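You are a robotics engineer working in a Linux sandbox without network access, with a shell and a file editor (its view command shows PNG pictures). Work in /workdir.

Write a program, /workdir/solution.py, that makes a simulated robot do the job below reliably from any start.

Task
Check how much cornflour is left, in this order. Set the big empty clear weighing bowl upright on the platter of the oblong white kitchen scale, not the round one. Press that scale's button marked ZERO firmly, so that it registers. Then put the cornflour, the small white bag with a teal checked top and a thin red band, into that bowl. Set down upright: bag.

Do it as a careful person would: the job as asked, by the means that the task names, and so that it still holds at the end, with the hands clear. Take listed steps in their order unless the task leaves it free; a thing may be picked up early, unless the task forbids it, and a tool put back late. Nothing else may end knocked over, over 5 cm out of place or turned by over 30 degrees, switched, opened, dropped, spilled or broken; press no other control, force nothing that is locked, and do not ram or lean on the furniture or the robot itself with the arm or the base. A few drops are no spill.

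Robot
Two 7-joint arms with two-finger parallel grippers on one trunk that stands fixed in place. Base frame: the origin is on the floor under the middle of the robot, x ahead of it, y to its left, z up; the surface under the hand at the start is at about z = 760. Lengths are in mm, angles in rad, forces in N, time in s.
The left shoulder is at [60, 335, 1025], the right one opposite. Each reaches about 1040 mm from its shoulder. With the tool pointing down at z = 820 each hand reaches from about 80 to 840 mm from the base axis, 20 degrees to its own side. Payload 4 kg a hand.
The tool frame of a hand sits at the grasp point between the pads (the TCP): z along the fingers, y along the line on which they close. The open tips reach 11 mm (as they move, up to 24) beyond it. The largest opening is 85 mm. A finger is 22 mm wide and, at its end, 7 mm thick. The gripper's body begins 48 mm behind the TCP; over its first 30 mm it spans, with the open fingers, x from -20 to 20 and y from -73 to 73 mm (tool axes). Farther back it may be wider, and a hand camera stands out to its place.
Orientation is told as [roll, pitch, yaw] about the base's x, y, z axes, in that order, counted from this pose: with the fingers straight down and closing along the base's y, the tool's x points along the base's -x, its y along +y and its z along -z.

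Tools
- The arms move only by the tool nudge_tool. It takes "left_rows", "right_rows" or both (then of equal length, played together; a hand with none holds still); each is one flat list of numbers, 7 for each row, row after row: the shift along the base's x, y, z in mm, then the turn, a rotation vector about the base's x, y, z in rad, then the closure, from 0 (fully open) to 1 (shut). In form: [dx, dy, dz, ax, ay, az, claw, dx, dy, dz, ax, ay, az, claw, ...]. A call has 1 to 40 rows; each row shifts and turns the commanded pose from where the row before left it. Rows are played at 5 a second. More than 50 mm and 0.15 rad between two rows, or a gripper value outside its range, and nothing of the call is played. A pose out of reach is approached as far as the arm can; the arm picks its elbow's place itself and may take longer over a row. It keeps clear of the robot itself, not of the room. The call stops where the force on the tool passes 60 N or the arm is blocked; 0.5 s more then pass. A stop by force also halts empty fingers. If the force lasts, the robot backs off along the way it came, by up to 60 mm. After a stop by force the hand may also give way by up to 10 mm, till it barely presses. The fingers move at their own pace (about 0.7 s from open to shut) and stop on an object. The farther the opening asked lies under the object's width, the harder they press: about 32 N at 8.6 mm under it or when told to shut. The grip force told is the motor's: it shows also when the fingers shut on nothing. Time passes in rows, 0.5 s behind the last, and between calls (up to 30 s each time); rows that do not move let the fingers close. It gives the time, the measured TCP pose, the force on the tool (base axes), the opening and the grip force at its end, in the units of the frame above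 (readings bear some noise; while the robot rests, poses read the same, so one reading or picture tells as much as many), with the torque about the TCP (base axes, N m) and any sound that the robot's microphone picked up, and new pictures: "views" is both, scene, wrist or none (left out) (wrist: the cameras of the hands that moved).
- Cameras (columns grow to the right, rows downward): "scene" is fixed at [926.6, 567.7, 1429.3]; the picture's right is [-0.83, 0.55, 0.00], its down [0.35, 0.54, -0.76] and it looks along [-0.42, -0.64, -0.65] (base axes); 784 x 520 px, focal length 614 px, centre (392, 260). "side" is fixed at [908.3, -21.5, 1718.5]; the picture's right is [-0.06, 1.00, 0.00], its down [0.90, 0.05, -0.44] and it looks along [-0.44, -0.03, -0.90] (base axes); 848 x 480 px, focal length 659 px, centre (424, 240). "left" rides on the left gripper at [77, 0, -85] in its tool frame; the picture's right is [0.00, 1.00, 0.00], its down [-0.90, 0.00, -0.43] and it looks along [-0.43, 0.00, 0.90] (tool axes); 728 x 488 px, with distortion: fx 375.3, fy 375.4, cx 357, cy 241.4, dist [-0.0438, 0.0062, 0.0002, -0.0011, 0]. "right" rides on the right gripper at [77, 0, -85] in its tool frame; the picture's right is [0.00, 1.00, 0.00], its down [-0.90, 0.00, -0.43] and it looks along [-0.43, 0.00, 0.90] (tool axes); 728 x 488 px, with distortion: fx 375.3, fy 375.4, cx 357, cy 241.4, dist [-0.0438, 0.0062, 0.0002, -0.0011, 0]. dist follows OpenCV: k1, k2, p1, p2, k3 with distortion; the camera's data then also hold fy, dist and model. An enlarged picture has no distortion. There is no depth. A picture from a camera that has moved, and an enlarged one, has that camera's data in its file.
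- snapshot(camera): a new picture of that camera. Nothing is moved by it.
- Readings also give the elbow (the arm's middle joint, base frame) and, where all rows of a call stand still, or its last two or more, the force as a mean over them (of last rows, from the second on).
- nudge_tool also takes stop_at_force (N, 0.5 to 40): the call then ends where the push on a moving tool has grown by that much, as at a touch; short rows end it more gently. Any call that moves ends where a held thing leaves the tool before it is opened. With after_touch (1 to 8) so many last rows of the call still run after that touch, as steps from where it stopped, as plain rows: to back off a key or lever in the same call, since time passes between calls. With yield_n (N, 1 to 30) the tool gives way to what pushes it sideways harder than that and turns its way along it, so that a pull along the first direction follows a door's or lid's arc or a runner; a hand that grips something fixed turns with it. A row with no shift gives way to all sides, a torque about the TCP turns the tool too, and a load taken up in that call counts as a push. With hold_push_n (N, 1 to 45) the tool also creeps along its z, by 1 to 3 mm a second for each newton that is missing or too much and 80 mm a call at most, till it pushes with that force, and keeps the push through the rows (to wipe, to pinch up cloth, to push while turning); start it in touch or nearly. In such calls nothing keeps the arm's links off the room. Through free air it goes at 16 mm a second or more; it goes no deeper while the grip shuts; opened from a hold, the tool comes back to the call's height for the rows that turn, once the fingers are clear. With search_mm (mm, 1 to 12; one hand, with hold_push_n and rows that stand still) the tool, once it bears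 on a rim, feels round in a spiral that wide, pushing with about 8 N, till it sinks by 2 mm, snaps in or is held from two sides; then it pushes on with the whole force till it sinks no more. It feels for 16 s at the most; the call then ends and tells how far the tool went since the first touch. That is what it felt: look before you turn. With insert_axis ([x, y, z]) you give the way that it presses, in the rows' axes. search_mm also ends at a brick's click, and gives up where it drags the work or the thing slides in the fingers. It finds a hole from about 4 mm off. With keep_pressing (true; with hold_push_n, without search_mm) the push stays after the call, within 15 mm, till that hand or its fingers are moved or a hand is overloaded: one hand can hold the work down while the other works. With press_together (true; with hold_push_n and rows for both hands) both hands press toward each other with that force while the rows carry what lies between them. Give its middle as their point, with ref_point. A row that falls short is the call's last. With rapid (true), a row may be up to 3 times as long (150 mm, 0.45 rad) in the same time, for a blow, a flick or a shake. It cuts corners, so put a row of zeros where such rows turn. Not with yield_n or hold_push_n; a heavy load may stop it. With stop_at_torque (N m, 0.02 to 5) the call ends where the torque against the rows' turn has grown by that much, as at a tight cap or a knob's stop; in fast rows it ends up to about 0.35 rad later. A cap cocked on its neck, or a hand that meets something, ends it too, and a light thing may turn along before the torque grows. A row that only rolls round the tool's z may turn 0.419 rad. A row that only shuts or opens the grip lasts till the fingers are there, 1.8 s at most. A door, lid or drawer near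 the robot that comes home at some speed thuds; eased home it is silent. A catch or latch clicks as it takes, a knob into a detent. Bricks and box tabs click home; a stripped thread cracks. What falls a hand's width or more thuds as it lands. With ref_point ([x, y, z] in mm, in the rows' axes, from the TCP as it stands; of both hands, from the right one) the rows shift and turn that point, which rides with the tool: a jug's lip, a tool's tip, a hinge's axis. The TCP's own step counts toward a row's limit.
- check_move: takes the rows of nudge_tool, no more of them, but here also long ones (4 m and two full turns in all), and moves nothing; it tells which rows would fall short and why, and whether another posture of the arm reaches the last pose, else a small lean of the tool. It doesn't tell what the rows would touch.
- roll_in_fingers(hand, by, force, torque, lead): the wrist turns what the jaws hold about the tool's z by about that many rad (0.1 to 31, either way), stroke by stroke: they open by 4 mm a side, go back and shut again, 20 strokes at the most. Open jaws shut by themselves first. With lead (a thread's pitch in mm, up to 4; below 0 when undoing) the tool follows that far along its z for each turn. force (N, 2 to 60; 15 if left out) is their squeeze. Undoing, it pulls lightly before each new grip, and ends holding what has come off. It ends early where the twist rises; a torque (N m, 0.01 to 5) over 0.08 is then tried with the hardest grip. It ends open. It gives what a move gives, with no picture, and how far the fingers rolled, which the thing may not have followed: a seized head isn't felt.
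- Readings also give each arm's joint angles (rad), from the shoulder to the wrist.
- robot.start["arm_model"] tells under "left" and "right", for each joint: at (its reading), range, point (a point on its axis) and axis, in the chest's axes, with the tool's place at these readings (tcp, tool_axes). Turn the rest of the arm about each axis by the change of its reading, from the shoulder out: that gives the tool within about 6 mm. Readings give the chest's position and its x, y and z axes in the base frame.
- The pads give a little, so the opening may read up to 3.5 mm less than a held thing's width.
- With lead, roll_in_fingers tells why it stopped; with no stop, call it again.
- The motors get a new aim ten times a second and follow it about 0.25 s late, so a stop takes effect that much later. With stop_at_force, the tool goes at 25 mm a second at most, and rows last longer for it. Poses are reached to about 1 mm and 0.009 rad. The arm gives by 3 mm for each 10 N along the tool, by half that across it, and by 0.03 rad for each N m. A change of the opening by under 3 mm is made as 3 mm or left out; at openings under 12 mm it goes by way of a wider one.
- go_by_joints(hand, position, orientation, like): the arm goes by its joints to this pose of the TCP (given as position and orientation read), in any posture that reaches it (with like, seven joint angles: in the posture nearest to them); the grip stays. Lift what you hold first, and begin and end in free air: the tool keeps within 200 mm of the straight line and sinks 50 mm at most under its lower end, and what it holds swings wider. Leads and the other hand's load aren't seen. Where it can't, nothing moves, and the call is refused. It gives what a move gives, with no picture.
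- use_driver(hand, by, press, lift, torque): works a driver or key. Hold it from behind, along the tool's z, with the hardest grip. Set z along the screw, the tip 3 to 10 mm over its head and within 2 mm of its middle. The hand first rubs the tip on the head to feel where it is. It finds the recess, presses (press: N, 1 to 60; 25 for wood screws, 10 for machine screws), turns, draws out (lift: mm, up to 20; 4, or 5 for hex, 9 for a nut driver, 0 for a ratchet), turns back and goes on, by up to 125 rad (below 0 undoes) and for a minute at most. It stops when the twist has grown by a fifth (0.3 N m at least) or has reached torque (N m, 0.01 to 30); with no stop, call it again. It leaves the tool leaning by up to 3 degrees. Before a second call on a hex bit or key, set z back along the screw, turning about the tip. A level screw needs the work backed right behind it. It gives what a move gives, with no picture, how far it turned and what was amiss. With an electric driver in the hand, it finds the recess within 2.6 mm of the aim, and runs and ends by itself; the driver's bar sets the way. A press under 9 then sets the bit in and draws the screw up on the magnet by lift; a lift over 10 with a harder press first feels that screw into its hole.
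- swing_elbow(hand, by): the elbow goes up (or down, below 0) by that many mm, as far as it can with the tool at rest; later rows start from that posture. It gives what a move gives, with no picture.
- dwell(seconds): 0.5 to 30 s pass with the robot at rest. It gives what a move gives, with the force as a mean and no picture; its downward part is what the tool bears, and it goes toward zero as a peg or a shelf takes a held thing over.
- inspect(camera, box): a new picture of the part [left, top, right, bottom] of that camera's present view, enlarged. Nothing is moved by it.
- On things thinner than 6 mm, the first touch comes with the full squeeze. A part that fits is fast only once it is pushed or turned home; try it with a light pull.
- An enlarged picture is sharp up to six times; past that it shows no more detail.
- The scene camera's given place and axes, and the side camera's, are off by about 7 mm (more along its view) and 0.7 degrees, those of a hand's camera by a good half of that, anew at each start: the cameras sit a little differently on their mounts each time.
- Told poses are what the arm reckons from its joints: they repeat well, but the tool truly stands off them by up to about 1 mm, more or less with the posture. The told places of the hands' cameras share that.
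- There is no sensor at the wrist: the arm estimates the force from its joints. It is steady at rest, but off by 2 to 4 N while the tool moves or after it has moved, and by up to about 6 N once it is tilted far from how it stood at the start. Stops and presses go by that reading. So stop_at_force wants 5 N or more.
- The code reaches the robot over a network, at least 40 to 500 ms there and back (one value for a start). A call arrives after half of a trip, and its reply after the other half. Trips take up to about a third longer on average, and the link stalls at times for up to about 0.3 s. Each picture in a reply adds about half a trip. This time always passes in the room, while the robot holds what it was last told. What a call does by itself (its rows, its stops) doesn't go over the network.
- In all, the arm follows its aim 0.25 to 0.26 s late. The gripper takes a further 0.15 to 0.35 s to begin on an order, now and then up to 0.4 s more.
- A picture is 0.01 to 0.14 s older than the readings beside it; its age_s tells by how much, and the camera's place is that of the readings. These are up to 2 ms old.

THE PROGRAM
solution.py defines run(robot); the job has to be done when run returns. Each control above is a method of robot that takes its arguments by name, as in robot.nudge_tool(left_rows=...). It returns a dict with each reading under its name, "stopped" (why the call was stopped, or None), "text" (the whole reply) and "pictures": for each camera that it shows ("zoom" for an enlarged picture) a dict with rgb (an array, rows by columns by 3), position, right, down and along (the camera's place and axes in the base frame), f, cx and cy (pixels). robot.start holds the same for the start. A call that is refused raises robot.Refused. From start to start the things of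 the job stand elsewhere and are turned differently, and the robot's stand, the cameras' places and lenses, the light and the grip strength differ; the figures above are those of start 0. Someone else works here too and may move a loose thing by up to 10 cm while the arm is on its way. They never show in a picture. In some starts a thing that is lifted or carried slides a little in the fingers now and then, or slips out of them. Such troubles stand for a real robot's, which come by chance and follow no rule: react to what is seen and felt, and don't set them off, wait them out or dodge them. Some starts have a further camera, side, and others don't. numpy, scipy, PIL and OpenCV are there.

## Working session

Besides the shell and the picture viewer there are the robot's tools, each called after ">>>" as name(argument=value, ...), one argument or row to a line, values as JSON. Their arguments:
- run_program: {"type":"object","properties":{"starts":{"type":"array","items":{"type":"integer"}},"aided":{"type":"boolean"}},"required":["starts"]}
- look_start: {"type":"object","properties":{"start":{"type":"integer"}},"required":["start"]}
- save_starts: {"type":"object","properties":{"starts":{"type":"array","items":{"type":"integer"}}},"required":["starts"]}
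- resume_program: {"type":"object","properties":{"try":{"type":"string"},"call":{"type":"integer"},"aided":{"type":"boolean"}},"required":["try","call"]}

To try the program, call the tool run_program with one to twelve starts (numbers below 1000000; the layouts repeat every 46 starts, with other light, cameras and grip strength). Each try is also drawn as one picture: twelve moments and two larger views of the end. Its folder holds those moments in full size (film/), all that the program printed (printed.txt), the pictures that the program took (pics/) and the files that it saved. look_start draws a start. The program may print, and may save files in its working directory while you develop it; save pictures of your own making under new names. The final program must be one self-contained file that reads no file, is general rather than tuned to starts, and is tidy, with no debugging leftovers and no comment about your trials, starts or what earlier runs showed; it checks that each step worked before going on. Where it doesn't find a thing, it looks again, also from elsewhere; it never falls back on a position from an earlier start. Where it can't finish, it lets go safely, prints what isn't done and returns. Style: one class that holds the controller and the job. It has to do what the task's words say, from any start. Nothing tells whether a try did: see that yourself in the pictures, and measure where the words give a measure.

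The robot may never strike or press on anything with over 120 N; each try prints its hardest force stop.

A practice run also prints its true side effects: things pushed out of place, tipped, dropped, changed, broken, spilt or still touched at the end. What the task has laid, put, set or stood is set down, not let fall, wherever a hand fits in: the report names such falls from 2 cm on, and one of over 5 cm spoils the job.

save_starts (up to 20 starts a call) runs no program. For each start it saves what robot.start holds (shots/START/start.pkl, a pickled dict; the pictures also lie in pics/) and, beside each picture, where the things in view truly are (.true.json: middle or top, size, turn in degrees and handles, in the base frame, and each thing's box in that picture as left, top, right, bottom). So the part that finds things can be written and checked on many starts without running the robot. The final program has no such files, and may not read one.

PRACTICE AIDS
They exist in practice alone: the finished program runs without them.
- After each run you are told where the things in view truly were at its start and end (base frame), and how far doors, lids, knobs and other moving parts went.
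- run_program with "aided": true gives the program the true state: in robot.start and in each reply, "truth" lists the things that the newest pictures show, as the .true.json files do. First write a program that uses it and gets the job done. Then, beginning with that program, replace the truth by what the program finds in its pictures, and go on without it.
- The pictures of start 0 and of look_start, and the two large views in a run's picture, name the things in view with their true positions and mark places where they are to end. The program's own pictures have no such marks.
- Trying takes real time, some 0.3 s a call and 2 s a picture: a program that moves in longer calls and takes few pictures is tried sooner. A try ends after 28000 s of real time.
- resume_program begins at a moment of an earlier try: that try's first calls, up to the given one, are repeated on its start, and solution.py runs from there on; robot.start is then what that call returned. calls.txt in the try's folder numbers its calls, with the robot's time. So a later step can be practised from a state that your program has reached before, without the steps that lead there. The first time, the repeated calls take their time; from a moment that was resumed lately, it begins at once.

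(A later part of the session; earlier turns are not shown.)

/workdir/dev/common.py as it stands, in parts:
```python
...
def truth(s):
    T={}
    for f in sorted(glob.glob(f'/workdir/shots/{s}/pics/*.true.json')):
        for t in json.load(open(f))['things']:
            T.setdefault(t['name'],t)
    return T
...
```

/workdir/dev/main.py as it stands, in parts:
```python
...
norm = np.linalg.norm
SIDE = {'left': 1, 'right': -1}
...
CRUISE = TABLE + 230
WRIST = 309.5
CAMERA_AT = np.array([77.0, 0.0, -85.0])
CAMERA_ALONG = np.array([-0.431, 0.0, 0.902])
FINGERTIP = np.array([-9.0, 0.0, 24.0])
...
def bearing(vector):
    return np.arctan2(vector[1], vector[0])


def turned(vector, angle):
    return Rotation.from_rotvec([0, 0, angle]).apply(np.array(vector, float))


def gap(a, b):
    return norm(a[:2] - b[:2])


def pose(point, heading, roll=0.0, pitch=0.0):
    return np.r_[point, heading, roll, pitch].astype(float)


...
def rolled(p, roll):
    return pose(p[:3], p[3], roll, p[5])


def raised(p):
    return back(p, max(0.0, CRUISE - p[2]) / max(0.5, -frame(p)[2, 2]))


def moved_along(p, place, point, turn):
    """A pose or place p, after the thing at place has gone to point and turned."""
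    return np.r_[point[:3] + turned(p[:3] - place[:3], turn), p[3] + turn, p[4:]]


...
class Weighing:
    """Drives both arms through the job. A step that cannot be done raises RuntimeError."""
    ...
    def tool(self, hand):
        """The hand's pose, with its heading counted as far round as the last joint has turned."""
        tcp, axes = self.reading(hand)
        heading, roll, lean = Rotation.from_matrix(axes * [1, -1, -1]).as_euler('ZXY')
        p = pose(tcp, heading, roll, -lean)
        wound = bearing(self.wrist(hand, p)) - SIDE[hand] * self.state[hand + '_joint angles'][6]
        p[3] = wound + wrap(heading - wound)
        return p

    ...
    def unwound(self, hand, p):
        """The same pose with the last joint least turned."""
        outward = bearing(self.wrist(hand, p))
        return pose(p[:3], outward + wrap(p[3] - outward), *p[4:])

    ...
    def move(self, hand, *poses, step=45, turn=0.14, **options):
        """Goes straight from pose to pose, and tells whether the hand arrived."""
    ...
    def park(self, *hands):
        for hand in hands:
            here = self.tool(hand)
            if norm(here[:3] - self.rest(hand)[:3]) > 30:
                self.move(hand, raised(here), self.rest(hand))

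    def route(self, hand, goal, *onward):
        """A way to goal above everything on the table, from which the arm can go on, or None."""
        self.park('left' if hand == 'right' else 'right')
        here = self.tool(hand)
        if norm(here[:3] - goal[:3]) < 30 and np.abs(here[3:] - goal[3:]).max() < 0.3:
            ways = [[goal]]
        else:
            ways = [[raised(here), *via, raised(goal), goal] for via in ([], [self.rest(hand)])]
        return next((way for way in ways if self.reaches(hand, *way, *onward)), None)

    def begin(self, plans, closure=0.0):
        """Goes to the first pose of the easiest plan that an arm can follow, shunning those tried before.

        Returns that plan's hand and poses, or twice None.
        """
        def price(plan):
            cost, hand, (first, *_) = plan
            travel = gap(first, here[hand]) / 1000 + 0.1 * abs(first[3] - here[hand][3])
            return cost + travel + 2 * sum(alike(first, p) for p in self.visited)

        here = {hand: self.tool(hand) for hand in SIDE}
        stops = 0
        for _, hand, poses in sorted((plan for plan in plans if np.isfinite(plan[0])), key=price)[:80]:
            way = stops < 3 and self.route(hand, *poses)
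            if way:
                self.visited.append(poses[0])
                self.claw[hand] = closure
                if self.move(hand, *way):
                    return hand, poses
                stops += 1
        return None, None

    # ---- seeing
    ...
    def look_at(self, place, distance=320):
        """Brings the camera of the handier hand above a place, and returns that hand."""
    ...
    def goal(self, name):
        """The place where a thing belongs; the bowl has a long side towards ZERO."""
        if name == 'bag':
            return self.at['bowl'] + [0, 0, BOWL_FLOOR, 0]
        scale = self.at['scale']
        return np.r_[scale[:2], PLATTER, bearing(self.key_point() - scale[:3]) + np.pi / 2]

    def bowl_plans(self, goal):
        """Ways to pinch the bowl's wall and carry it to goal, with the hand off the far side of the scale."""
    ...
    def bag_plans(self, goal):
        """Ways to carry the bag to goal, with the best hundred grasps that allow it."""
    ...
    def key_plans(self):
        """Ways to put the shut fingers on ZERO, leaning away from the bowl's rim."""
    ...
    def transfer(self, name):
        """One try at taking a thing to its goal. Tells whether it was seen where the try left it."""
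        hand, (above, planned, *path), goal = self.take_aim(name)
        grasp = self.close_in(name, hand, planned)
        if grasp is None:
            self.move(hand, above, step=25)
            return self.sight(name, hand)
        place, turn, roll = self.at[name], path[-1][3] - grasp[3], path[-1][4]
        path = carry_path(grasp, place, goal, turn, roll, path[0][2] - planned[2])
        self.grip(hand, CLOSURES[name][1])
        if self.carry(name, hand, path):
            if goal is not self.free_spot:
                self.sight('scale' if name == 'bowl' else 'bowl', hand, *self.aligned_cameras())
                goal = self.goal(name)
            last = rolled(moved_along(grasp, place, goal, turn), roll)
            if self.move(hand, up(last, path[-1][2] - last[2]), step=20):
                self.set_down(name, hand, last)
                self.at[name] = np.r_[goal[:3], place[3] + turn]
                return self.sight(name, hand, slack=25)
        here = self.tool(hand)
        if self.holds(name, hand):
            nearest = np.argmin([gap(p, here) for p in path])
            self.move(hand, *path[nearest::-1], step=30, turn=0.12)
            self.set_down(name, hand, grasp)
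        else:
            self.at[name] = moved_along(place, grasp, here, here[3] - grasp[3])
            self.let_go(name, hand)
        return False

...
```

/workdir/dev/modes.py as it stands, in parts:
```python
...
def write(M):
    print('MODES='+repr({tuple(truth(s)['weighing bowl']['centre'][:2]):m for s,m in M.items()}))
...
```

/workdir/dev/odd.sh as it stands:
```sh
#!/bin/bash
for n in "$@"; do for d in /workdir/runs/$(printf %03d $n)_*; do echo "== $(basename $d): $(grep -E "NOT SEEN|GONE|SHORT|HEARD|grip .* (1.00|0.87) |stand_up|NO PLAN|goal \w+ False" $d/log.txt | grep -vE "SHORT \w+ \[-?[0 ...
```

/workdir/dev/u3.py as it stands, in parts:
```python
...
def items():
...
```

>>> run_program(
  starts=[182,147,148,149,152,153],
)

```text
start 182: the program ran to its end; ended at 121 s after 64 calls; force stops 0; side effects: none; picture: runs/038_start182/film.png
truly, at the start (base frame, mm): weighing bowl middle [308.0, 532.0, 793.0], turned 169.0 degrees; scale platter top [672.0, 218.0, 800.0], turned -90.0 degrees; scale zero button middle [582.0, 271.0, 787.0], slid to -0.0 (shut 0.0, open 2.0); cornflour bag middle [273.0, 875.0, 822.0], turned -79.0 degrees; scale bowl top [308.0, 532.0, 764.0], turned 169.0 degrees; dough ball middle [582.0, 694.0, 773.0]; dough ball middle [564.0, 747.0, 773.0]; dough ball middle [624.0, 697.0, 774.0]; dough piece middle [651.0, 579.0, 770.0]; dough ball middle [612.0, 744.0, 774.0]; dough piece middle [655.0, 520.0, 772.0]; work tray middle [658.0, 519.0, 774.0], turned -86.0 degrees; dough piece middle [667.0, 503.0, 773.0]; dough ball middle [670.0, 701.0, 773.0]; dough ball middle [611.0, 795.0, 772.0]; dough ball middle [655.0, 748.0, 772.0]
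truly, at the end (base frame, mm): weighing bowl middle [671.0, 219.0, 833.0], turned -119.0 degrees; scale platter top [672.0, 218.0, 800.0], turned -90.0 degrees; scale zero button middle [583.0, 271.0, 787.0], slid to -0.0 (shut 0.0, open 2.0); cornflour bag middle [678.0, 225.0, 866.0]; scale bowl top [671.0, 219.0, 804.0], turned -119.0 degrees; dough ball middle [582.0, 694.0, 773.0]; dough ball middle [564.0, 747.0, 773.0]; dough ball middle [624.0, 697.0, 774.0]; dough ball middle [612.0, 744.0, 774.0]; dough piece middle [651.0, 579.0, 770.0]; dough piece middle [655.0, 520.0, 772.0]; work tray middle [658.0, 519.0, 774.0], turned -86.0 degrees
truly, parts that move: scale zero button slides from 0 (shut) to 2 (open) mm: -0 at the start, -0 to 1.5 on the way, -0 at the end; scale power button slides from 0 (shut) to 2 (open) mm: -0 at the start, -0 to -0 on the way, -0 at the end; round scale tare button slides from 0 (shut) to 2 (open) mm: -0 at the start, -0 to -0 on the way, -0 at the end; round scale power button slides from 0 (shut) to 2 (open) mm: -0 at the start, -0 to -0 on the way, -0 at the end
Done: the cornflour stands in the bowl on the zeroed scale.

start 147: the program ran to its end; ended at 166 s after 76 calls; force stops 0; side effects: none; picture: runs/038_start147/film.png
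truly, at the start (base frame, mm): weighing bowl middle [513.0, 101.0, 793.0], turned -85.0 degrees; scale platter top [700.0, -250.0, 800.0], turned -135.0 degrees; scale zero button middle [675.0, -149.0, 787.0], slid to -0.0 (shut 0.0, open 2.0); cornflour bag middle [703.0, 401.0, 822.0], turned 126.0 degrees; scale bowl top [513.0, 101.0, 764.0], turned -85.0 degrees; kitchen scale middle [707.0, -218.0, 780.0], turned 171.0 degrees; scale power button middle [761.0, -163.0, 787.0], slid to -0.0 (shut 0.0, open 2.0)
truly, at the end (base frame, mm): weighing bowl middle [704.0, -256.0, 833.0], turned -162.0 degrees; scale platter top [700.0, -250.0, 800.0], turned -135.0 degrees; scale zero button middle [675.0, -149.0, 787.0], slid to -0.0 (shut 0.0, open 2.0); cornflour bag middle [702.0, -266.0, 866.0]; scale bowl top [704.0, -256.0, 804.0], turned -162.0 degrees
truly, parts that move: scale zero button slides from 0 (shut) to 2 (open) mm: -0 at the start, -0 to 1.5 on the way, -0 at the end; scale power button slides from 0 (shut) to 2 (open) mm: -0 at the start, -0 to -0 on the way, -0 at the end; round scale tare button slides from 0 (shut) to 2 (open) mm: -0 at the start, -0 to -0 on the way, -0 at the end; round scale power button slides from 0 (shut) to 2 (open) mm: -0 at the start, -0 to -0 on the way, -0 at the end
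Done: the cornflour stands in the bowl on the zeroed scale.

start 148: the program ran to its end; ended at 152 s after 67 calls; force stops 0; side effects: none; picture: runs/038_start148/film.png
truly, at the start (base frame, mm): weighing bowl middle [536.0, 37.0, 793.0], turned 142.0 degrees; scale platter top [665.0, -286.0, 800.0], turned -135.0 degrees; scale zero button middle [639.0, -184.0, 787.0], slid to -0.0 (shut 0.0, open 2.0); cornflour bag middle [942.0, 397.0, 822.0], turned 59.0 degrees; scale bowl top [536.0, 37.0, 764.0], turned 142.0 degrees; kitchen scale middle [672.0, -253.0, 780.0], turned 171.0 degrees; scale power button middle [726.0, -198.0, 787.0], slid to -0.0 (shut 0.0, open 2.0); round scale tare button middle [720.0, -375.0, 782.0], slid to -0.0 (shut 0.0, open 2.0); round scale power button middle [746.0, -374.0, 782.0], slid to -0.0 (shut 0.0, open 2.0); flour bowl middle [735.0, -463.0, 816.0], turned -130.0 degrees; round scale middle [734.0, -441.0, 774.0], turned -179.0 degrees; spatula middle [786.0, -110.0, 766.0], turned -48.0 degrees
truly, at the end (base frame, mm): weighing bowl middle [671.0, -291.0, 833.0], turned -163.0 degrees; scale platter top [665.0, -286.0, 800.0], turned -135.0 degrees; scale zero button middle [639.0, -184.0, 787.0], slid to -0.0 (shut 0.0, open 2.0); cornflour bag middle [661.0, -290.0, 866.0]; scale bowl top [671.0, -291.0, 804.0], turned -163.0 degrees
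truly, parts that move: scale zero button slides from 0 (shut) to 2 (open) mm: -0 at the start, -0 to 1.5 on the way, -0 at the end; scale power button slides from 0 (shut) to 2 (open) mm: -0 at the start, -0 to -0 on the way, -0 at the end; round scale tare button slides from 0 (shut) to 2 (open) mm: -0 at the start, -0 to -0 on the way, -0 at the end; round scale power button slides from 0 (shut) to 2 (open) mm: -0 at the start, -0 to -0 on the way, -0 at the end
Done: the cornflour stands in the bowl on the zeroed scale.

start 149: the program ran to its end; ended at 160 s after 68 calls; force stops 0; side effects: none; picture: runs/038_start149/film.png
truly, at the start (base frame, mm): weighing bowl middle [547.0, 116.0, 793.0], turned -77.0 degrees; scale platter top [665.0, -286.0, 800.0], turned -135.0 degrees; scale zero button middle [639.0, -184.0, 787.0], slid to -0.0 (shut 0.0, open 2.0); cornflour bag middle [731.0, 367.0, 822.0], turned -179.0 degrees; scale bowl top [547.0, 116.0, 764.0], turned -77.0 degrees; kitchen scale middle [672.0, -253.0, 780.0], turned 171.0 degrees; scale power button middle [726.0, -198.0, 787.0], slid to -0.0 (shut 0.0, open 2.0); round scale tare button middle [720.0, -375.0, 782.0], slid to -0.0 (shut 0.0, open 2.0); spatula middle [786.0, -110.0, 766.0], turned -48.0 degrees; flour bowl middle [735.0, -463.0, 816.0], turned -130.0 degrees; round scale middle [734.0, -441.0, 774.0], turned -179.0 degrees; dough piece middle [857.0, -115.0, 771.0]; dough piece middle [872.0, -153.0, 770.0]; dough piece middle [863.0, -80.0, 773.0]
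truly, at the end (base frame, mm): weighing bowl middle [665.0, -286.0, 833.0], turned -166.0 degrees; scale platter top [665.0, -286.0, 800.0], turned -135.0 degrees; scale zero button middle [639.0, -184.0, 787.0], slid to -0.0 (shut 0.0, open 2.0); cornflour bag middle [658.0, -294.0, 866.0]; scale bowl top [665.0, -286.0, 804.0], turned -166.0 degrees
truly, parts that move: scale zero button slides from 0 (shut) to 2 (open) mm: -0 at the start, -0 to 1.5 on the way, -0 at the end; scale power button slides from 0 (shut) to 2 (open) mm: -0 at the start, -0 to -0 on the way, -0 at the end; round scale tare button slides from 0 (shut) to 2 (open) mm: -0 at the start, -0 to -0 on the way, -0 at the end; round scale power button slides from 0 (shut) to 2 (open) mm: -0 at the start, -0 to -0 on the way, -0 at the end
Done: the cornflour stands in the bowl on the zeroed scale.

start 152: the program ran to its end; ended at 144 s after 68 calls; force stops 0; side effects: none; picture: runs/038_start152/film.png
truly, at the start (base frame, mm): weighing bowl middle [561.0, 121.0, 793.0], turned -144.0 degrees; scale platter top [665.0, -286.0, 800.0], turned -135.0 degrees; scale zero button middle [639.0, -184.0, 787.0], slid to -0.0 (shut 0.0, open 2.0); cornflour bag middle [882.0, 449.0, 822.0], turned -149.0 degrees; scale bowl top [561.0, 121.0, 764.0], turned -144.0 degrees; kitchen scale middle [672.0, -253.0, 780.0], turned 171.0 degrees; scale power button middle [726.0, -198.0, 787.0], slid to -0.0 (shut 0.0, open 2.0); round scale tare button middle [720.0, -375.0, 782.0], slid to -0.0 (shut 0.0, open 2.0); round scale power button middle [746.0, -374.0, 782.0], slid to -0.0 (shut 0.0, open 2.0); spatula middle [786.0, -110.0, 766.0], turned -48.0 degrees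; flour bowl middle [735.0, -463.0, 816.0], turned -130.0 degrees; round scale middle [734.0, -441.0, 774.0], turned -179.0 degrees
truly, at the end (base frame, mm): weighing bowl middle [666.0, -286.0, 833.0], turned -165.0 degrees; scale platter top [665.0, -286.0, 800.0], turned -135.0 degrees; scale zero button middle [639.0, -184.0, 787.0], slid to -0.0 (shut 0.0, open 2.0); cornflour bag middle [666.0, -286.0, 866.0]; scale bowl top [666.0, -286.0, 804.0], turned -165.0 degrees
truly, parts that move: scale zero button slides from 0 (shut) to 2 (open) mm: -0 at the start, -0 to 1.5 on the way, -0 at the end; scale power button slides from 0 (shut) to 2 (open) mm: -0 at the start, -0 to -0 on the way, -0 at the end; round scale tare button slides from 0 (shut) to 2 (open) mm: -0 at the start, -0 to -0 on the way, -0 at the end; round scale power button slides from 0 (shut) to 2 (open) mm: -0 at the start, -0 to -0 on the way, -0 at the end
Done: the cornflour stands in the bowl on the zeroed scale.

start 153: the program ran to its end; ended at 133 s after 68 calls; force stops 0; side effects: none; picture: runs/038_start153/film.png
truly, at the start (base frame, mm): weighing bowl middle [510.0, 53.0, 793.0], turned -126.0 degrees; scale platter top [700.0, -321.0, 800.0], turned -135.0 degrees; scale zero button middle [675.0, -220.0, 787.0], slid to -0.0 (shut 0.0, open 2.0); cornflour bag middle [785.0, 259.0, 822.0], turned 98.0 degrees; scale bowl top [510.0, 53.0, 764.0], turned -126.0 degrees; kitchen scale middle [707.0, -288.0, 780.0], turned 171.0 degrees; scale power button middle [761.0, -233.0, 787.0], slid to -0.0 (shut 0.0, open 2.0); round scale tare button middle [756.0, -410.0, 782.0], slid to -0.0 (shut 0.0, open 2.0); round scale power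 button middle [782.0, -410.0, 782.0], slid to -0.0 (shut 0.0, open 2.0); flour bowl middle [770.0, -498.0, 816.0], turned -130.0 degrees; spatula middle [821.0, -146.0, 766.0], turned -48.0 degrees; round scale middle [770.0, -476.0, 774.0], turned -179.0 degrees
truly, at the end (base frame, mm): weighing bowl middle [703.0, -322.0, 833.0], turned -167.0 degrees; scale platter top [700.0, -321.0, 800.0], turned -135.0 degrees; scale zero button middle [675.0, -220.0, 787.0], slid to -0.0 (shut 0.0, open 2.0); cornflour bag middle [702.0, -320.0, 866.0]; scale bowl top [703.0, -322.0, 804.0], turned -167.0 degrees
truly, parts that move: scale zero button slides from 0 (shut) to 2 (open) mm: -0 at the start, -0 to 1.5 on the way, -0 at the end; scale power button slides from 0 (shut) to 2 (open) mm: -0 at the start, -0 to -0 on the way, -0 at the end; round scale tare button slides from 0 (shut) to 2 (open) mm: -0 at the start, -0 to -0 on the way, -0 at the end; round scale power button slides from 0 (shut) to 2 (open) mm: -0 at the start, -0 to -0 on the way, -0 at the end
Done: the cornflour stands in the bowl on the zeroed scale.
```

```bash
cd /workdir; bash dev/odd.sh 38; python - <<'EOF'
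import glob,re,numpy as np
for d in sorted(glob.glob('/workdir/runs/038_*')):
    print(d[-8:])
    for h in('left','right'):
        prev=None;o=[]
        for l in open(d+'/joints.txt'):
            if h not in l:continue
            a=re.findall(r'\[[^\]]*\]',l);p,q=eval(a[0]),eval(a[1])
            if prev is None or np.linalg.norm(np.subtract(p[:3],prev[:3]))>160:
                o.append('%d,%d:(%.1f %.1f %.1f)'%(p[0],p[1],*q[:3]));prev=p
        print('  ',h[0],' '.join(o))
EOF
```

```text
== 038_start147:  40 sight NOT SEEN bowl; 40 close_in GONE; 43 stands_at_goal bowl False; 56 left 1.00 w 3.1 f 33.0; 69  left [0,0,20,0,1,0] touch; 70  left [0,0,20,0,0,0] touch; 127 left 0.87 w 13.3 f 16.0;  bag left#22 (([699,-261,804,170],0.82  bag scene#23 (([698,-264,804,174],0.91  bowl right#24 (([701,-256,800,18],0.48)) 
== 038_start148:  48 left 1.00 w 3.2 f 38.1; 60  left [0,0,10,0,0,0] touch; 112 left 0.87 w 13.6 f 10.4;  bag left#18 (([667,-296,804,352],0.82  bag scene#19 (([659,-296,804,350],0.88  bowl right#20 (([670,-292,800,18],0.54)) 
== 038_start149:  50 sight NOT SEEN bowl; 54 right 1.00 w 3.7 f 18.5; 67  right [1,0,11,0,0,0] touch; 116 left 0.87 w 15.2 f 11.9;  bag left#19 (([657,-290,804,171],0.82  bag scene#20 (([651,-297,804,179],0.92  bowl right#21 (([666,-284,800,14],0.53)) 
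== 038_start152:  46 left 1.00 w 3.6 f 25.0; 106 left 0.87 w 14.7 f 13.9;  bag left#19 (([665,-285,804,165],0.81  bag scene#20 (([663,-279,804,170],0.90  bowl right#21 (([666,-285,800,15],0.56)) 
== 038_start153:  47 right 1.00 w 3.5 f 35.7; 58  right [1,0,10,0,0,0] touch; 99 left 0.87 w 14.8 f 15.9;  bag left#19 (([700,-320,804,142],0.80  bag scene#20 (([704,-311,804,151],0.87  bowl right#21 (([703,-320,800,12],0.50)) 
== 038_start182:  40 left 1.00 w 3.2 f 21.6; 52  left [1,0,6,0,0,0] touch; 86 left 0.87 w 15.2 f 15.9;  bag left#18 (([674,227,804,250],0.77  bag side#19 (([677,228,804,253],0.86  bowl left#20 (([673,224,800,60],0.54)) 
start147
   l 331,592:(-1.0 0.2 -0.3) 710,404:(-0.4 0.6 -0.4) 510,104:(-0.1 0.3 -0.7) 388,66:(0.5 0.6 -0.7) 680,-171:(0.3 1.2 -1.0) 330,588:(-1.3 0.2 -0.7) 660,482:(-1.0 1.2 -1.1) 692,-256:(1.1 1.0 0.6) 330,590:(1.3 -0.6 1.5)
   r 701,-249:(0.2 0.5 0.2) 330,-589:(-0.2 0.2 0.7) 695,-250:(0.2 0.5 0.2) 330,-589:(-0.3 0.2 0.6) 696,-247:(0.5 0.6 0.4) 330,-591:(-0.3 0.2 0.6)
start148
   l 329,591:(-0.7 0.2 0.1) 853,392:(-0.2 0.7 -0.1) 531,38:(0.2 0.3 -0.5) 595,154:(-0.3 0.8 -0.6) 645,-205:(0.8 1.0 0.1) 330,591:(-0.5 0.2 0.3) 859,329:(0.4 1.0 0.4) 642,-283:(0.9 0.9 0.0) 330,591:(0.1 0.2 1.1)
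   r 660,-285:(-0.1 0.4 -0.2) 331,-589:(-0.6 0.2 0.2) 663,-289:(-0.0 0.4 -0.2) 331,-589:(-0.6 0.2 0.2) 664,-285:(0.2 0.5 -0.0) 330,-590:(-0.6 0.2 0.2)
start149
   l 328,591:(-0.7 0.2 0.1) 736,368:(-0.1 0.6 -0.2) 546,116:(0.1 0.3 -0.3) 331,589:(-0.5 0.2 0.3) 641,378:(-0.2 0.5 0.1) 653,-282:(0.9 1.0 -0.1) 331,589:(1.4 -0.4 1.8)
   r 664,-290:(0.1 0.4 0.0) 330,-590:(-0.4 0.2 0.4) 424,90:(0.7 0.6 -0.5) 643,-202:(0.4 0.9 -0.1) 663,-284:(-0.2 0.4 -0.5) 331,-589:(-0.8 0.2 -0.1) 662,-282:(0.1 0.5 -0.3) 332,-589:(-0.8 0.2 -0.1)
start152
   l 330,589:(-1.4 0.2 -0.7) 798,440:(-0.5 0.7 -0.6) 554,122:(-0.3 0.5 -1.0) 488,222:(-0.6 0.5 -0.9) 644,-204:(0.5 1.1 -0.6) 331,589:(-1.1 0.2 -0.4) 802,409:(0.0 0.8 0.0) 655,-284:(0.8 1.0 -0.5) 329,589:(-0.6 0.2 0.3)
   r 658,-287:(-0.1 0.4 -0.2) 329,-591:(-0.6 0.2 0.2) 660,-288:(-0.0 0.4 -0.2) 329,-590:(-0.6 0.2 0.2) 662,-285:(0.2 0.5 -0.0) 329,-590:(-0.6 0.2 0.2)
start153
   l 329,591:(-0.6 0.2 0.3) 780,267:(0.1 0.7 -0.1) 506,57:(0.3 0.3 -0.3) 331,590:(-0.4 0.2 0.4) 756,344:(-0.4 1.1 -0.2) 696,-312:(0.9 1.1 0.4) 331,590:(1.3 -0.5 1.6)
   r 704,-320:(-0.2 0.5 -0.3) 330,-590:(-0.8 0.2 0.0) 405,127:(0.8 0.9 -0.7) 680,-238:(0.1 1.0 -0.5) 698,-320:(-0.4 0.6 -0.8) 329,-590:(-1.2 0.2 -0.6) 698,-318:(-0.1 0.6 -0.6) 332,-588:(-1.2 0.2 -0.6)
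start182
   l 666,220:(-0.1 0.5 -0.4) 252,881:(-1.1 0.4 0.2) 298,536:(-0.8 -0.3 -0.1) 334,664:(-0.9 0.7 0.2) 605,263:(0.2 0.5 0.3) 672,220:(0.5 0.5 0.6) 276,879:(-0.8 0.9 0.9) 678,221:(0.5 0.9 0.9) 330,591:(0.1 0.2 1.1) 671,219:(0.8 0.6 0.9) 330,590:(0.1 0.2 1.1)
   r 330,-591:(0.0 0.2 1.0)
```

```bash
cd /workdir; tail -3 runs/038_start147/calls.txt; tail -2 runs/038_start147/joints.txt; grep -h "left \[33[0-2],5[89]" runs/038_*/joints.txt | cut -c1-120;  grep -h "right \[33[0-2],-5[89]" runs/038_*/joints.txt | head -4 | cut -c1-120; (cat dev/main.py; cat <<'EOF'

def run(robot):
    w=Weighing.__new__(Weighing);w.robot=robot;w.state=robot.nudge_tool(left_rows=[0]*7);w.claw=dict.fromkeys(SIDE,0.0);w.visited=[]
    def show(t):print(t,w.state['time'],w.state['left_joint angles'],w.state['left_elbow'],np.round(w.tool('left'),2))
    show('start');w.park('left');show('parked')
    try:
        w.state=robot.go_by_joints(hand='left',position=list(w.state['left_position']),orientation=list(w.state['left_orientation']),like=[-0.75,0.2,0,1.6,0,1.35,0])
        print(w.state['text'][:300]);show('after')
    except robot.Refused as e:print('refused',e)
EOF
) > solution.py
```

```text
74 161.8 s nudge_tool
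75 162.1 s snapshot
76 166.0 s nudge_tool
 162 right [696,-247,1072,-33,0,25] [0.47, 0.6, 0.39, 1.06, 0.08, 1.19, -0.77] [276.0, -226.0, 1371.0]
 166 right [330,-591,1061,-40,0,0] [-0.27, 0.17, 0.6, 1.65, -0.1, 1.35, 0.19] [131.0, -357.0, 1439.0]
  10 left [331,592,1060,40,0,0] [-0.98, 0.18, -0.26, 1.62, 0.04, 1.35, 0.02] [96.0, 394.0, 1439.0]
  97 left [330,588,1061,40,0,0] [-1.29, 0.21, -0.65, 1.62, 0.13, 1.36, -0.07] [77.0, 414.0, 1437.0]
 157 left [330,590,1060,40,0,0] [1.34, -0.6, 1.49, 1.66, 0.6, 1.54, -0.59] [18.0, 559.0, 1375.0]
  87 left [330,591,1060,40,0,0] [-0.48, 0.16, 0.34, 1.65, -0.06, 1.34, 0.14] [118.0, 367.0, 1440.0]
 141 left [330,591,1060,40,0,0] [0.07, 0.24, 1.07, 1.66, -0.22, 1.38, 0.34] [166.0, 332.0, 1432.0]
  36 left [331,589,1060,40,0,0] [-0.54, 0.16, 0.27, 1.64, -0.04, 1.34, 0.12] [117.0, 370.0, 1440.0]
 149 left [331,589,1060,40,0,0] [1.35, -0.4, 1.75, 1.66, -2.74, -1.42, 2.79] [38.0, 488.0, 1415.0]
  10 left [330,589,1061,40,0,0] [-1.36, 0.23, -0.74, 1.61, 0.16, 1.36, -0.1] [73.0, 421.0, 1435.0]
  84 left [331,589,1060,40,0,0] [-1.09, 0.19, -0.38, 1.62, 0.07, 1.35, -0.0] [90.0, 400.0, 1439.0]
  34 left [331,590,1060,40,0,0] [-0.42, 0.16, 0.42, 1.65, -0.07, 1.34, 0.16] [122.0, 364.0, 1440.0]
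 125 left [331,590,1061,40,0,0] [1.33, -0.48, 1.63, 1.66, 0.48, 1.47, -0.45] [26.0, 518.0, 1400.0]
 112 left [330,591,1060,40,0,0] [0.08, 0.24, 1.08, 1.66, -0.22, 1.37, 0.33] [165.0, 330.0, 1432.0]
 121 left [330,590,1060,40,0,0] [0.07, 0.23, 1.06, 1.66, -0.21, 1.37, 0.32] [163.0, 331.0, 1433.0]
  22 right [330,-589,1060,-40,0,0] [-0.22, 0.17, 0.65, 1.66, -0.1, 1.35, 0.19] [133.0, -353.0, 1439.0]
 108 right [330,-589,1060,-40,0,0] [-0.27, 0.17, 0.6, 1.65, -0.1, 1.35, 0.18] [130.0, -356.0, 1439.0]
 166 right [330,-591,1061,-40,0,0] [-0.27, 0.17, 0.6, 1.65, -0.1, 1.35, 0.19] [131.0, -357.0, 1439.0]
  23 right [331,-589,1060,-40,0,0] [-0.61, 0.16, 0.19, 1.64, -0.04, 1.34, 0.1] [112.0, -373.0, 1440.0]
```

>>> resume_program(
  try="036_start2",
  call=68,
  aided=true,
)

```text
start 2: the program ran to its end; ended at 142 s after 3 calls; force stops 0; side effects: cornflour tipped; cornflour was dropped, not set down; cornflour bag was let fall 18 cm into its place; picture: runs/039_start2/film.png
truly, at the start (base frame, mm): weighing bowl middle [582.0, 100.0, 793.0], turned 157.0 degrees; scale platter top [665.0, -286.0, 800.0], turned -135.0 degrees; scale zero button middle [639.0, -184.0, 787.0], slid to -0.0 (shut 0.0, open 2.0); cornflour bag middle [723.0, 380.0, 822.0], turned 138.0 degrees; scale bowl top [582.0, 100.0, 764.0], turned 157.0 degrees; kitchen scale middle [672.0, -253.0, 780.0], turned 171.0 degrees; scale power button middle [726.0, -198.0, 787.0], slid to -0.0 (shut 0.0, open 2.0)
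truly, at the end (base frame, mm): weighing bowl middle [665.0, -287.0, 833.0], turned -165.0 degrees; scale platter top [665.0, -286.0, 800.0], turned -135.0 degrees; scale zero button middle [639.0, -184.0, 787.0], slid to -0.0 (shut 0.0, open 2.0); cornflour bag middle [790.0, 408.0, 780.0]; scale bowl top [665.0, -287.0, 804.0], turned -165.0 degrees
truly, parts that move: scale zero button slides from 0 (shut) to 2 (open) mm: -0 at the start, -0 to -0 on the way, -0 at the end; scale power button slides from 0 (shut) to 2 (open) mm: -0 at the start, -0 to -0 on the way, -0 at the end
start 130.2 [2.74, -0.881, 2.332, 0.819, 0.702, 1.196, -0.257] [362.9, 441.0, 1295.8] [8.0120e+02 3.9810e+02 1.0328e+03 8.0000e-02 0.0000e+00 4.4000e-01]
parked 134.2 [1.695, -0.195, 2.381, 1.653, 0.14, 1.349, -0.035] [85.9, 405.1, 1437.9] [ 3.3100e+02  5.8890e+02  1.0605e+03  7.0000e-01  0.0000e+00 -0.0000e+00]
time: 142.0
left_position: [330.8, 589.2, 1060.9]
left_orientation: [0.0, -0.002, -2.444]
left_contact_force: [-0.7, -0.5, 0.0]
left_torque: [0.07, -0.13, -0.14]
left_grip_width: 85.3
left_finger_force: 0.1
left_joint angles: [-0.766, 0.164, 0.0, 1.63, 0.0, 1.349, 0.068]
left_elbow: [106.0, 381.0, 1
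after 142.0 [-0.766, 0.164, 0.0, 1.63, 0.0, 1.349, 0.068] [106.0, 381.0, 1440.0] [ 3.3080e+02  5.8920e+02  1.0609e+03  7.0000e-01  0.0000e+00 -0.0000e+00]
```

```bash
cd /workdir; grep left runs/038_start149/joints.txt | tail -12 | cut -c1-130;  python - <<'EOF'
import glob,re,numpy as np
for d in sorted(glob.glob('/workdir/runs/038_*')):
    Q=[(eval(re.findall(r'\[[^\]]*\]',l)[1]),l) for l in open(d+'/joints.txt')]
    print(d[-8:],min(Q,key=lambda q:q[0][5])[1].strip())
EOF
```

```text
  31 left [546,116,1033,-24,0,25] [0.15, 0.28, -0.34, 1.68, 0.16, 0.76, -0.12] [176.0, 318.0, 1429.0]
  36 left [331,589,1060,40,0,0] [-0.54, 0.16, 0.27, 1.64, -0.04, 1.34, 0.12] [117.0, 370.0, 1440.0]
 106 left [641,378,912,-8,0,48] [-0.17, 0.51, 0.08, 2.11, -2.29, 0.42, 2.58] [262.0, 370.0, 1391.0]
 108 left [690,370,869,-7,0,48] [-0.05, 0.67, 0.16, 2.0, -2.43, 0.45, 2.61] [321.0, 349.0, 1354.0]
 112 left [723,366,839,-7,0,48] [-0.05, 0.78, 0.15, 1.89, -2.45, 0.45, 2.61] [355.0, 350.0, 1324.0]
 120 left [724,365,979,-7,0,48] [-0.54, 0.58, -0.58, 1.77, -1.99, -0.09, 2.33] [253.0, 454.0, 1377.0]
 126 left [653,-282,979,-24,0,48] [0.9, 0.96, -0.11, 0.88, -2.35, -0.68, 2.17] [279.0, 65.0, 1268.0]
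 129 left [650,-288,979,-24,0,48] [0.9, 0.96, -0.11, 0.88, -2.35, -0.67, 2.16] [278.0, 64.0, 1267.0]
 131 left [648,-289,923,-24,0,48] [0.93, 1.01, -0.03, 0.96, -2.31, -0.56, 2.05] [277.0, 48.0, 1250.0]
 134 left [650,-289,883,-24,0,48] [0.94, 1.06, -0.0, 0.96, -2.27, -0.52, 1.97] [280.0, 36.0, 1230.0]
 141 left [574,-256,954,-24,0,48] [1.04, 0.81, 0.05, 1.26, -2.24, -0.52, 1.86] [219.0, 69.0, 1314.0]
 149 left [331,589,1060,40,0,0] [1.35, -0.4, 1.75, 1.66, -2.74, -1.42, 2.79] [38.0, 488.0, 1415.0]
start147 151 left [618,-223,954,-24,0,48] [1.24, 0.86, 0.63, 1.31, -0.2, 0.32, -0.39] [171.0, 28.0, 1297.0]
start148 28 left [853,392,1019,4,0,45] [-0.16, 0.73, -0.15, 1.18, 0.2, 0.46, -0.13] [336.0, 379.0, 1338.0]
start149 149 left [331,589,1060,40,0,0] [1.35, -0.4, 1.75, 1.66, -2.74, -1.42, 2.79] [38.0, 488.0, 1415.0]
start152 43 left [514,188,811,36,-25,0] [-0.3, 0.69, -0.57, 2.06, 0.21, 0.18, -0.92] [311.0, 415.0, 1352.0]
start153 119 left [643,-250,952,-48,0,48] [0.86, 0.84, 0.2, 1.21, -0.64, 0.31, 0.58] [270.0, 95.0, 1303.0]
start182 67 left [582,275,814,-31,0,30] [-0.35, 0.69, -0.41, 2.04, -1.12, 0.05, 1.74] [307.0, 428.0, 1352.0]
```

```bash
cd /workdir; cp dev/main.py dev/main_v3.py; python - <<'EOF'
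import re
s=open('/workdir/dev/main.py').read()
s=s.replace('''        """The hand's pose, with its heading counted as far round as the last joint has turned."""
''','''        """The hand's pose, with its heading counted as far round as forearm and wrist have rolled."""
''')
s=s.replace('''        wound = bearing(self.wrist(hand, p)) - SIDE[hand] * self.state[hand + '_joint angles'][6]
''','''        joints = self.state[hand + '_joint angles']
        wound = bearing(self.wrist(hand, p)) - SIDE[hand] * (joints[4] + joints[6])
''')
s=s.replace('''WRIST = 309.5
''','''WRIST = 309.5
REST_JOINTS = [-0.77, 0.16, 0.0, 1.63, 0.0, 1.35, 0.07]
''')
s=s.replace('''    def route(self, hand, goal, *onward):
''','''    def untangle(self, hand):
        """Puts an arm whose shoulder or wrist has swung over back into its usual posture; tells whether it did."""
        _, shoulder, upper_arm, _, forearm, wrist, _ = self.state[hand + '_joint angles']
        if min(shoulder, wrist) > 0 and max(abs(upper_arm), abs(forearm)) < 1.5:
            return False
        self.park(hand)
        try:
            self.state = self.robot.go_by_joints(hand=hand, position=list(self.state[hand + '_position']),
                                                 orientation=list(self.state[hand + '_orientation']),
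                                                 like=REST_JOINTS)
        except self.robot.Refused:
            return False
        return True

    def route(self, hand, goal, *onward):
''')
s=s.replace('''            way = stops < 3 and self.route(hand, *poses)
            if way:
                self.visited.append(poses[0])
                self.claw[hand] = closure
                if self.move(hand, *way):
                    return hand, poses
                stops += 1
        return None, None
''','''            way = self.route(hand, *poses) or self.untangle(hand) and self.route(hand, *poses)
            if way:
                self.visited.append(poses[0])
                self.claw[hand] = closure
                if self.move(hand, *way):
                    return hand, poses
                stops += 1
                if stops == 3:
                    break
        return None, None
''')
s=s.replace('''        else:
            self.at[name] = moved_along(place, grasp, here, here[3] - grasp[3])
''','''        else:
            print(f'The fingers have missed or lost the {name}.')
            self.at[name] = moved_along(place, grasp, here, here[3] - grasp[3])
''')
open('/workdir/dev/main.py','w').write(s)
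EOF
python - <<'EOF'
import sys,glob,re,numpy as np
sys.path.insert(0,'/workdir/dev');import main as M
E=[]
for d in sorted(glob.glob('/workdir/runs/038_*')):
    for l in open(d+'/joints.txt'):
        h=l.split()[1];a=re.findall(r'\[[^\]]*\]',l);p=np.array(eval(a[0]),float);p[3:]=np.radians(p[3:]);q=eval(a[1])
        b=M.bearing(M.Weighing.wrist(None,h,p))
        E.append((b-M.SIDE[h]*q[6]-p[3],b-M.SIDE[h]*(q[4]+q[6])-p[3]))
print(np.round(np.percentile(np.abs(E),[50,90,99,100],axis=0),2).T)
EOF
echo "_wrapm('untangle',lambda s,r,*a:'UNTANGLED %s %s'%(a[0],s.state[a[0]+'_joint angles']) if r else None)" >> dev/dbg.py
sed -i 's/NO PLAN|goal/NO PLAN|UNTANGLED|goal/' dev/odd.sh
cat > dev/inject3.py <<'EOF'


# ======== development only: the bag is put back after a full carry, and fetched again ========
_carry0=Weighing.carry
_again=[1]
def _carry(self,name,hand,path):
    ok=_carry0(self,name,hand,path)
    if name=='bag' and _again:
        _again.pop();self._back=True
        return False
    return ok
Weighing.carry=_carry
_find0=Weighing.find
def _find(self,name):
    if getattr(self,'_back',False):
        self._back=False
        self.look_at(np.array([665,-286,800.]),400)
        w=self.unwound('left',pose([650,-280,990],-0.4,0,0.8));self.park('right');self.move('left',raised(self.tool('left')),w)
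        self.park(*SIDE)
    return _find0(self,name)
Weighing.find=_find
EOF
cat dev/main.py dev/dbg.py dev/inject3.py > solution.py
```

```text
[[0.25 0.81 2.69 2.74]
 [0.15 0.46 0.58 0.6 ]]
```

>>> run_program(
  starts=[9,11,15,2],
  aided=true,
)

```text
start 9: the program ran to its end; ended at 223 s after 104 calls; force stops 0; side effects: none; picture: runs/040_start9/film.png
truly, at the start (base frame, mm): weighing bowl middle [513.0, 101.0, 793.0], turned -85.0 degrees; scale platter top [700.0, -250.0, 800.0], turned -135.0 degrees; scale zero button middle [675.0, -149.0, 787.0], slid to -0.0 (shut 0.0, open 2.0); cornflour bag middle [703.0, 401.0, 822.0], turned 126.0 degrees; scale bowl top [513.0, 101.0, 764.0], turned -85.0 degrees; kitchen scale middle [707.0, -218.0, 780.0], turned 171.0 degrees; scale power button middle [761.0, -163.0, 787.0], slid to -0.0 (shut 0.0, open 2.0)
truly, at the end (base frame, mm): weighing bowl middle [702.0, -254.0, 833.0], turned -163.0 degrees; scale platter top [700.0, -250.0, 800.0], turned -135.0 degrees; scale zero button middle [675.0, -149.0, 787.0], slid to -0.0 (shut 0.0, open 2.0); cornflour bag middle [701.0, -265.0, 866.0]; scale bowl top [702.0, -254.0, 804.0], turned -163.0 degrees
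truly, parts that move: scale zero button slides from 0 (shut) to 2 (open) mm: -0 at the start, -0 to 1.5 on the way, -0 at the end; scale power button slides from 0 (shut) to 2 (open) mm: -0 at the start, -0 to -0 on the way, -0 at the end; round scale tare button slides from 0 (shut) to 2 (open) mm: -0 at the start, -0 to -0 on the way, -0 at the end; round scale power button slides from 0 (shut) to 2 (open) mm: -0 at the start, -0 to -0 on the way, -0 at the end
Done: the cornflour stands in the bowl on the zeroed scale.

start 11: the program ran to its end; ended at 193 s after 96 calls; force stops 0; side effects: none; picture: runs/040_start11/film.png
truly, at the start (base frame, mm): weighing bowl middle [547.0, 116.0, 793.0], turned -77.0 degrees; scale platter top [665.0, -286.0, 800.0], turned -135.0 degrees; scale zero button middle [639.0, -184.0, 787.0], slid to -0.0 (shut 0.0, open 2.0); cornflour bag middle [731.0, 367.0, 822.0], turned -179.0 degrees; scale bowl top [547.0, 116.0, 764.0], turned -77.0 degrees; kitchen scale middle [672.0, -253.0, 780.0], turned 171.0 degrees; scale power button middle [726.0, -198.0, 787.0], slid to -0.0 (shut 0.0, open 2.0); round scale tare button middle [720.0, -375.0, 782.0], slid to -0.0 (shut 0.0, open 2.0); spatula middle [786.0, -110.0, 766.0], turned -48.0 degrees; round scale power button middle [746.0, -374.0, 782.0], slid to -0.0 (shut 0.0, open 2.0); flour bowl middle [735.0, -463.0, 816.0], turned -130.0 degrees; dough piece middle [857.0, -115.0, 771.0]; round scale middle [734.0, -441.0, 774.0], turned -179.0 degrees; dough piece middle [872.0, -153.0, 770.0]; dough piece middle [863.0, -80.0, 773.0]
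truly, at the end (base frame, mm): weighing bowl middle [664.0, -289.0, 833.0], turned -165.0 degrees; scale platter top [665.0, -286.0, 800.0], turned -135.0 degrees; scale zero button middle [639.0, -184.0, 787.0], slid to -0.0 (shut 0.0, open 2.0); cornflour bag middle [664.0, -296.0, 866.0]; scale bowl top [664.0, -289.0, 804.0], turned -165.0 degrees
truly, parts that move: scale zero button slides from 0 (shut) to 2 (open) mm: -0 at the start, -0 to 1.5 on the way, -0 at the end; scale power button slides from 0 (shut) to 2 (open) mm: -0 at the start, -0 to -0 on the way, -0 at the end; round scale tare button slides from 0 (shut) to 2 (open) mm: -0 at the start, -0 to -0 on the way, -0 at the end; round scale power button slides from 0 (shut) to 2 (open) mm: -0 at the start, -0 to -0 on the way, -0 at the end
Done: the cornflour stands in the bowl on the zeroed scale.

start 15: the program ran to its end; ended at 213 s after 103 calls; force stops 0; side effects: none; picture: runs/040_start15/film.png
truly, at the start (base frame, mm): weighing bowl middle [510.0, 53.0, 793.0], turned -126.0 degrees; scale platter top [700.0, -321.0, 800.0], turned -135.0 degrees; scale zero button middle [675.0, -220.0, 787.0], slid to -0.0 (shut 0.0, open 2.0); cornflour bag middle [785.0, 259.0, 822.0], turned 98.0 degrees; scale bowl top [510.0, 53.0, 764.0], turned -126.0 degrees; kitchen scale middle [707.0, -288.0, 780.0], turned 171.0 degrees
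truly, at the end (base frame, mm): weighing bowl middle [704.0, -325.0, 833.0], turned -168.0 degrees; scale platter top [700.0, -321.0, 800.0], turned -135.0 degrees; scale zero button middle [675.0, -220.0, 787.0], slid to -0.0 (shut 0.0, open 2.0); cornflour bag middle [702.0, -329.0, 866.0]; scale bowl top [704.0, -325.0, 804.0], turned -168.0 degrees
truly, parts that move: scale zero button slides from 0 (shut) to 2 (open) mm: -0 at the start, -0 to 1.5 on the way, -0 at the end; scale power button slides from 0 (shut) to 2 (open) mm: -0 at the start, -0 to -0 on the way, -0 at the end; round scale tare button slides from 0 (shut) to 2 (open) mm: -0 at the start, -0 to -0 on the way, -0 at the end; round scale power button slides from 0 (shut) to 2 (open) mm: -0 at the start, -0 to -0 on the way, -0 at the end
Done: the cornflour stands in the bowl on the zeroed scale.

start 2: the program ran to its end; ended at 205 s after 100 calls; force stops 0; side effects: none; picture: runs/040_start2/film.png
truly, at the start (base frame, mm): weighing bowl middle [582.0, 100.0, 793.0], turned 157.0 degrees; scale platter top [665.0, -286.0, 800.0], turned -135.0 degrees; scale zero button middle [639.0, -184.0, 787.0], slid to -0.0 (shut 0.0, open 2.0); cornflour bag middle [723.0, 380.0, 822.0], turned 138.0 degrees; scale bowl top [582.0, 100.0, 764.0], turned 157.0 degrees; kitchen scale middle [672.0, -253.0, 780.0], turned 171.0 degrees; scale power button middle [726.0, -198.0, 787.0], slid to -0.0 (shut 0.0, open 2.0)
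truly, at the end (base frame, mm): weighing bowl middle [664.0, -287.0, 833.0], turned -165.0 degrees; scale platter top [665.0, -286.0, 800.0], turned -135.0 degrees; scale zero button middle [639.0, -184.0, 787.0], slid to -0.0 (shut 0.0, open 2.0); cornflour bag middle [667.0, -294.0, 866.0]; scale bowl top [664.0, -287.0, 804.0], turned -165.0 degrees
truly, parts that move: scale zero button slides from 0 (shut) to 2 (open) mm: -0 at the start, -0 to 1.5 on the way, -0 at the end; scale power button slides from 0 (shut) to 2 (open) mm: -0 at the start, -0 to -0 on the way, -0 at the end; round scale tare button slides from 0 (shut) to 2 (open) mm: -0 at the start, -0 to -0 on the way, -0 at the end; round scale power button slides from 0 (shut) to 2 (open) mm: -0 at the start, -0 to -0 on the way, -0 at the end
Done: the cornflour stands in the bowl on the zeroed scale.
```

```bash
cd /workdir; for d in runs/040_*; do echo $d $(grep -c "reaches no" $d/log.txt) $(grep -E "UNTANGLED|NO PLAN|GONE" $d/log.txt | sed -E 's/ +/ /g'); grep left $d/joints.txt | grep -E "\[33[0-9],5[89]" | cut -c1-90 | tail -3; done
```

```text
runs/040_start11 0
 126 left [330,591,1060,40,0,0] [-0.72, 0.16, 0.07, 1.63, -0.01, 1.34, 0.09] [109.0, 380.0
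 142 left [330,591,1060,40,-1,0] [-0.69, 0.16, 0.11, 1.64, -0.03, 1.34, 0.1] [109.0, 378.0
 185 left [331,590,1060,40,0,0] [1.36, -0.37, 1.81, 1.66, 0.36, 1.4, -0.3] [42.0, 476.0, 1
runs/040_start15 2 43 close_in GONE
 158 left [331,588,1060,40,0,0] [-0.6, 0.16, 0.2, 1.64, -0.04, 1.35, 0.1] [112.0, 373.0, 1
 206 left [330,591,1060,40,0,0] [-0.25, 0.18, 0.64, 1.65, -0.11, 1.35, 0.2] [134.0, 355.0,
runs/040_start2 0
  74 left [330,588,1060,40,0,0] [-0.61, 0.16, 0.19, 1.64, -0.04, 1.35, 0.11] [113.0, 374.0
 145 left [331,592,1060,40,0,0] [-0.58, 0.16, 0.24, 1.64, -0.04, 1.34, 0.12] [115.0, 373.0
 152 left [330,590,1060,40,0,0] [-0.55, 0.16, 0.26, 1.64, -0.04, 1.34, 0.12] [115.0, 371.0
runs/040_start9 2 40 untangle UNTANGLED left [-0.756, 0.168, 0.014, 1.627, -0.003, 1.353, 0.075]
  34 left [331,590,1060,40,0,0] [1.34, -0.47, 1.66, 1.66, 0.47, 1.46, -0.42] [30.0, 511.0,
  90 left [331,590,1060,40,0,0] [-1.26, 0.21, -0.61, 1.62, 0.12, 1.35, -0.06] [80.0, 412.0
 171 left [330,590,1060,40,0,0] [-1.36, 0.23, -0.74, 1.62, 0.16, 1.36, -0.09] [72.0, 422.0
```

```bash
cd /workdir/dev; cat > z6.py <<'EOF'
from common import *
import sys
sys.path.insert(0,'.');import main as M
from multiprocessing import Pool
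def job(a):
    s,k=a;T=truth(s);rng=np.random.default_rng(s*100+k)
    w=M.Weighing.__new__(M.Weighing)
    pl=T['scale platter'];zb=np.array(T['scale zero button']['centre']);pc=np.array(pl.get('centre') or pl.get('top'))
    yaw=M.bearing(zb-pc)-M.bearing(M.ZERO_KEY)
    def near(n,r):return np.r_[np.array(T[n]['centre'][:2])+rng.uniform(-r,r,2),760,rng.uniform(-3.14,3.14)]
    while True:
        w.at={'scale':np.r_[pc[:2],760,yaw],'bag':near('cornflour bag',50),'bowl':near('weighing bowl',70)}
        if M.gap(w.at['bag'],w.at['bowl'])>165:break
    at=dict(w.at);free=w.at['bowl']
    def best(P):return min([p[0] for p in P],default=np.inf)
    b=best(w.bowl_plans(w.goal('bowl')));key=best(w.key_plans())
    w.at['bowl']=w.goal('bowl')
    g=best(w.bag_plans(w.goal('bag')));g2=np.nan
    if not np.isfinite(g):g2=best(w.bag_plans(free))
    return s,b,key,g,g2,at
if __name__=='__main__':
    cv2.setNumThreads(1)
    with Pool(2) as p:R=p.map(job,[(s,k) for s in range(46) for k in range(4)])
    A=np.array([r[1:4] for r in R]);print(np.round(np.percentile(np.minimum(A,99),[50,90,95,99,100],axis=0),1).T)
    for r in R:
        if r[1]>9 or r[3]>18:print(r[0],np.round(r[1:5],1),{k:np.round(np.r_[v[:2],np.degrees(v[3])]).astype(int).tolist() for k,v in r[5].items()})
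EOF
time timeout 570 python z6.py
```

```text
[[ 0.9  1.5  1.9  2.7  3.3]
 [ 2.6  3.4  3.4  3.7  3.7]
 [ 4.3 14.4 22.3 46.4 99. ]]
1 [ 1.2  2.6 22.8  nan] {'scale': [700, -250, 81], 'bag': [925, 383, -76], 'bowl': [459, 182, 35]}
1 [ 0.9  2.6 19.   nan] {'scale': [700, -250, 81], 'bag': [936, 359, 102], 'bowl': [536, 87, 152]}
19 [ 1.5  3.4 35.6  nan] {'scale': [700, -321, 81], 'bag': [905, 255, -65], 'bowl': [497, -12, -49]}
22 [ 0.5  2.6 34.3  nan] {'scale': [665, -286, 81], 'bag': [984, 405, -80], 'bowl': [606, 108, -111]}
22 [ 1.   2.6 26.8  nan] {'scale': [665, -286, 81], 'bag': [987, 398, 79], 'bowl': [591, 150, 143]}
22 [ 1.   2.6 34.3  nan] {'scale': [665, -286, 81], 'bag': [985, 458, -80], 'bowl': [519, 129, 137]}
22 [  0.8   2.6 279.    nan] {'scale': [665, -286, 81], 'bag': [945, 432, -61], 'bowl': [521, 116, 47]}
30 [ 1.   2.6 23.5  nan] {'scale': [700, -250, 81], 'bag': [947, 452, 106], 'bowl': [734, 222, 66]}
34 [ 0.2  2.6 24.4  nan] {'scale': [665, -356, 81], 'bag': [977, 386, 111], 'bowl': [483, -59, 35]}
34 [ 1.1  2.6 30.9  nan] {'scale': [665, -356, 81], 'bag': [969, 434, 107], 'bowl': [593, 5, -172]}
45 [  1.2   3.4 445.    nan] {'scale': [700, -321, 81], 'bag': [954, 410, -65], 'bowl': [492, 15, -3]}
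real	1m8.284s
user	2m7.580s
sys	0m0.168s
```

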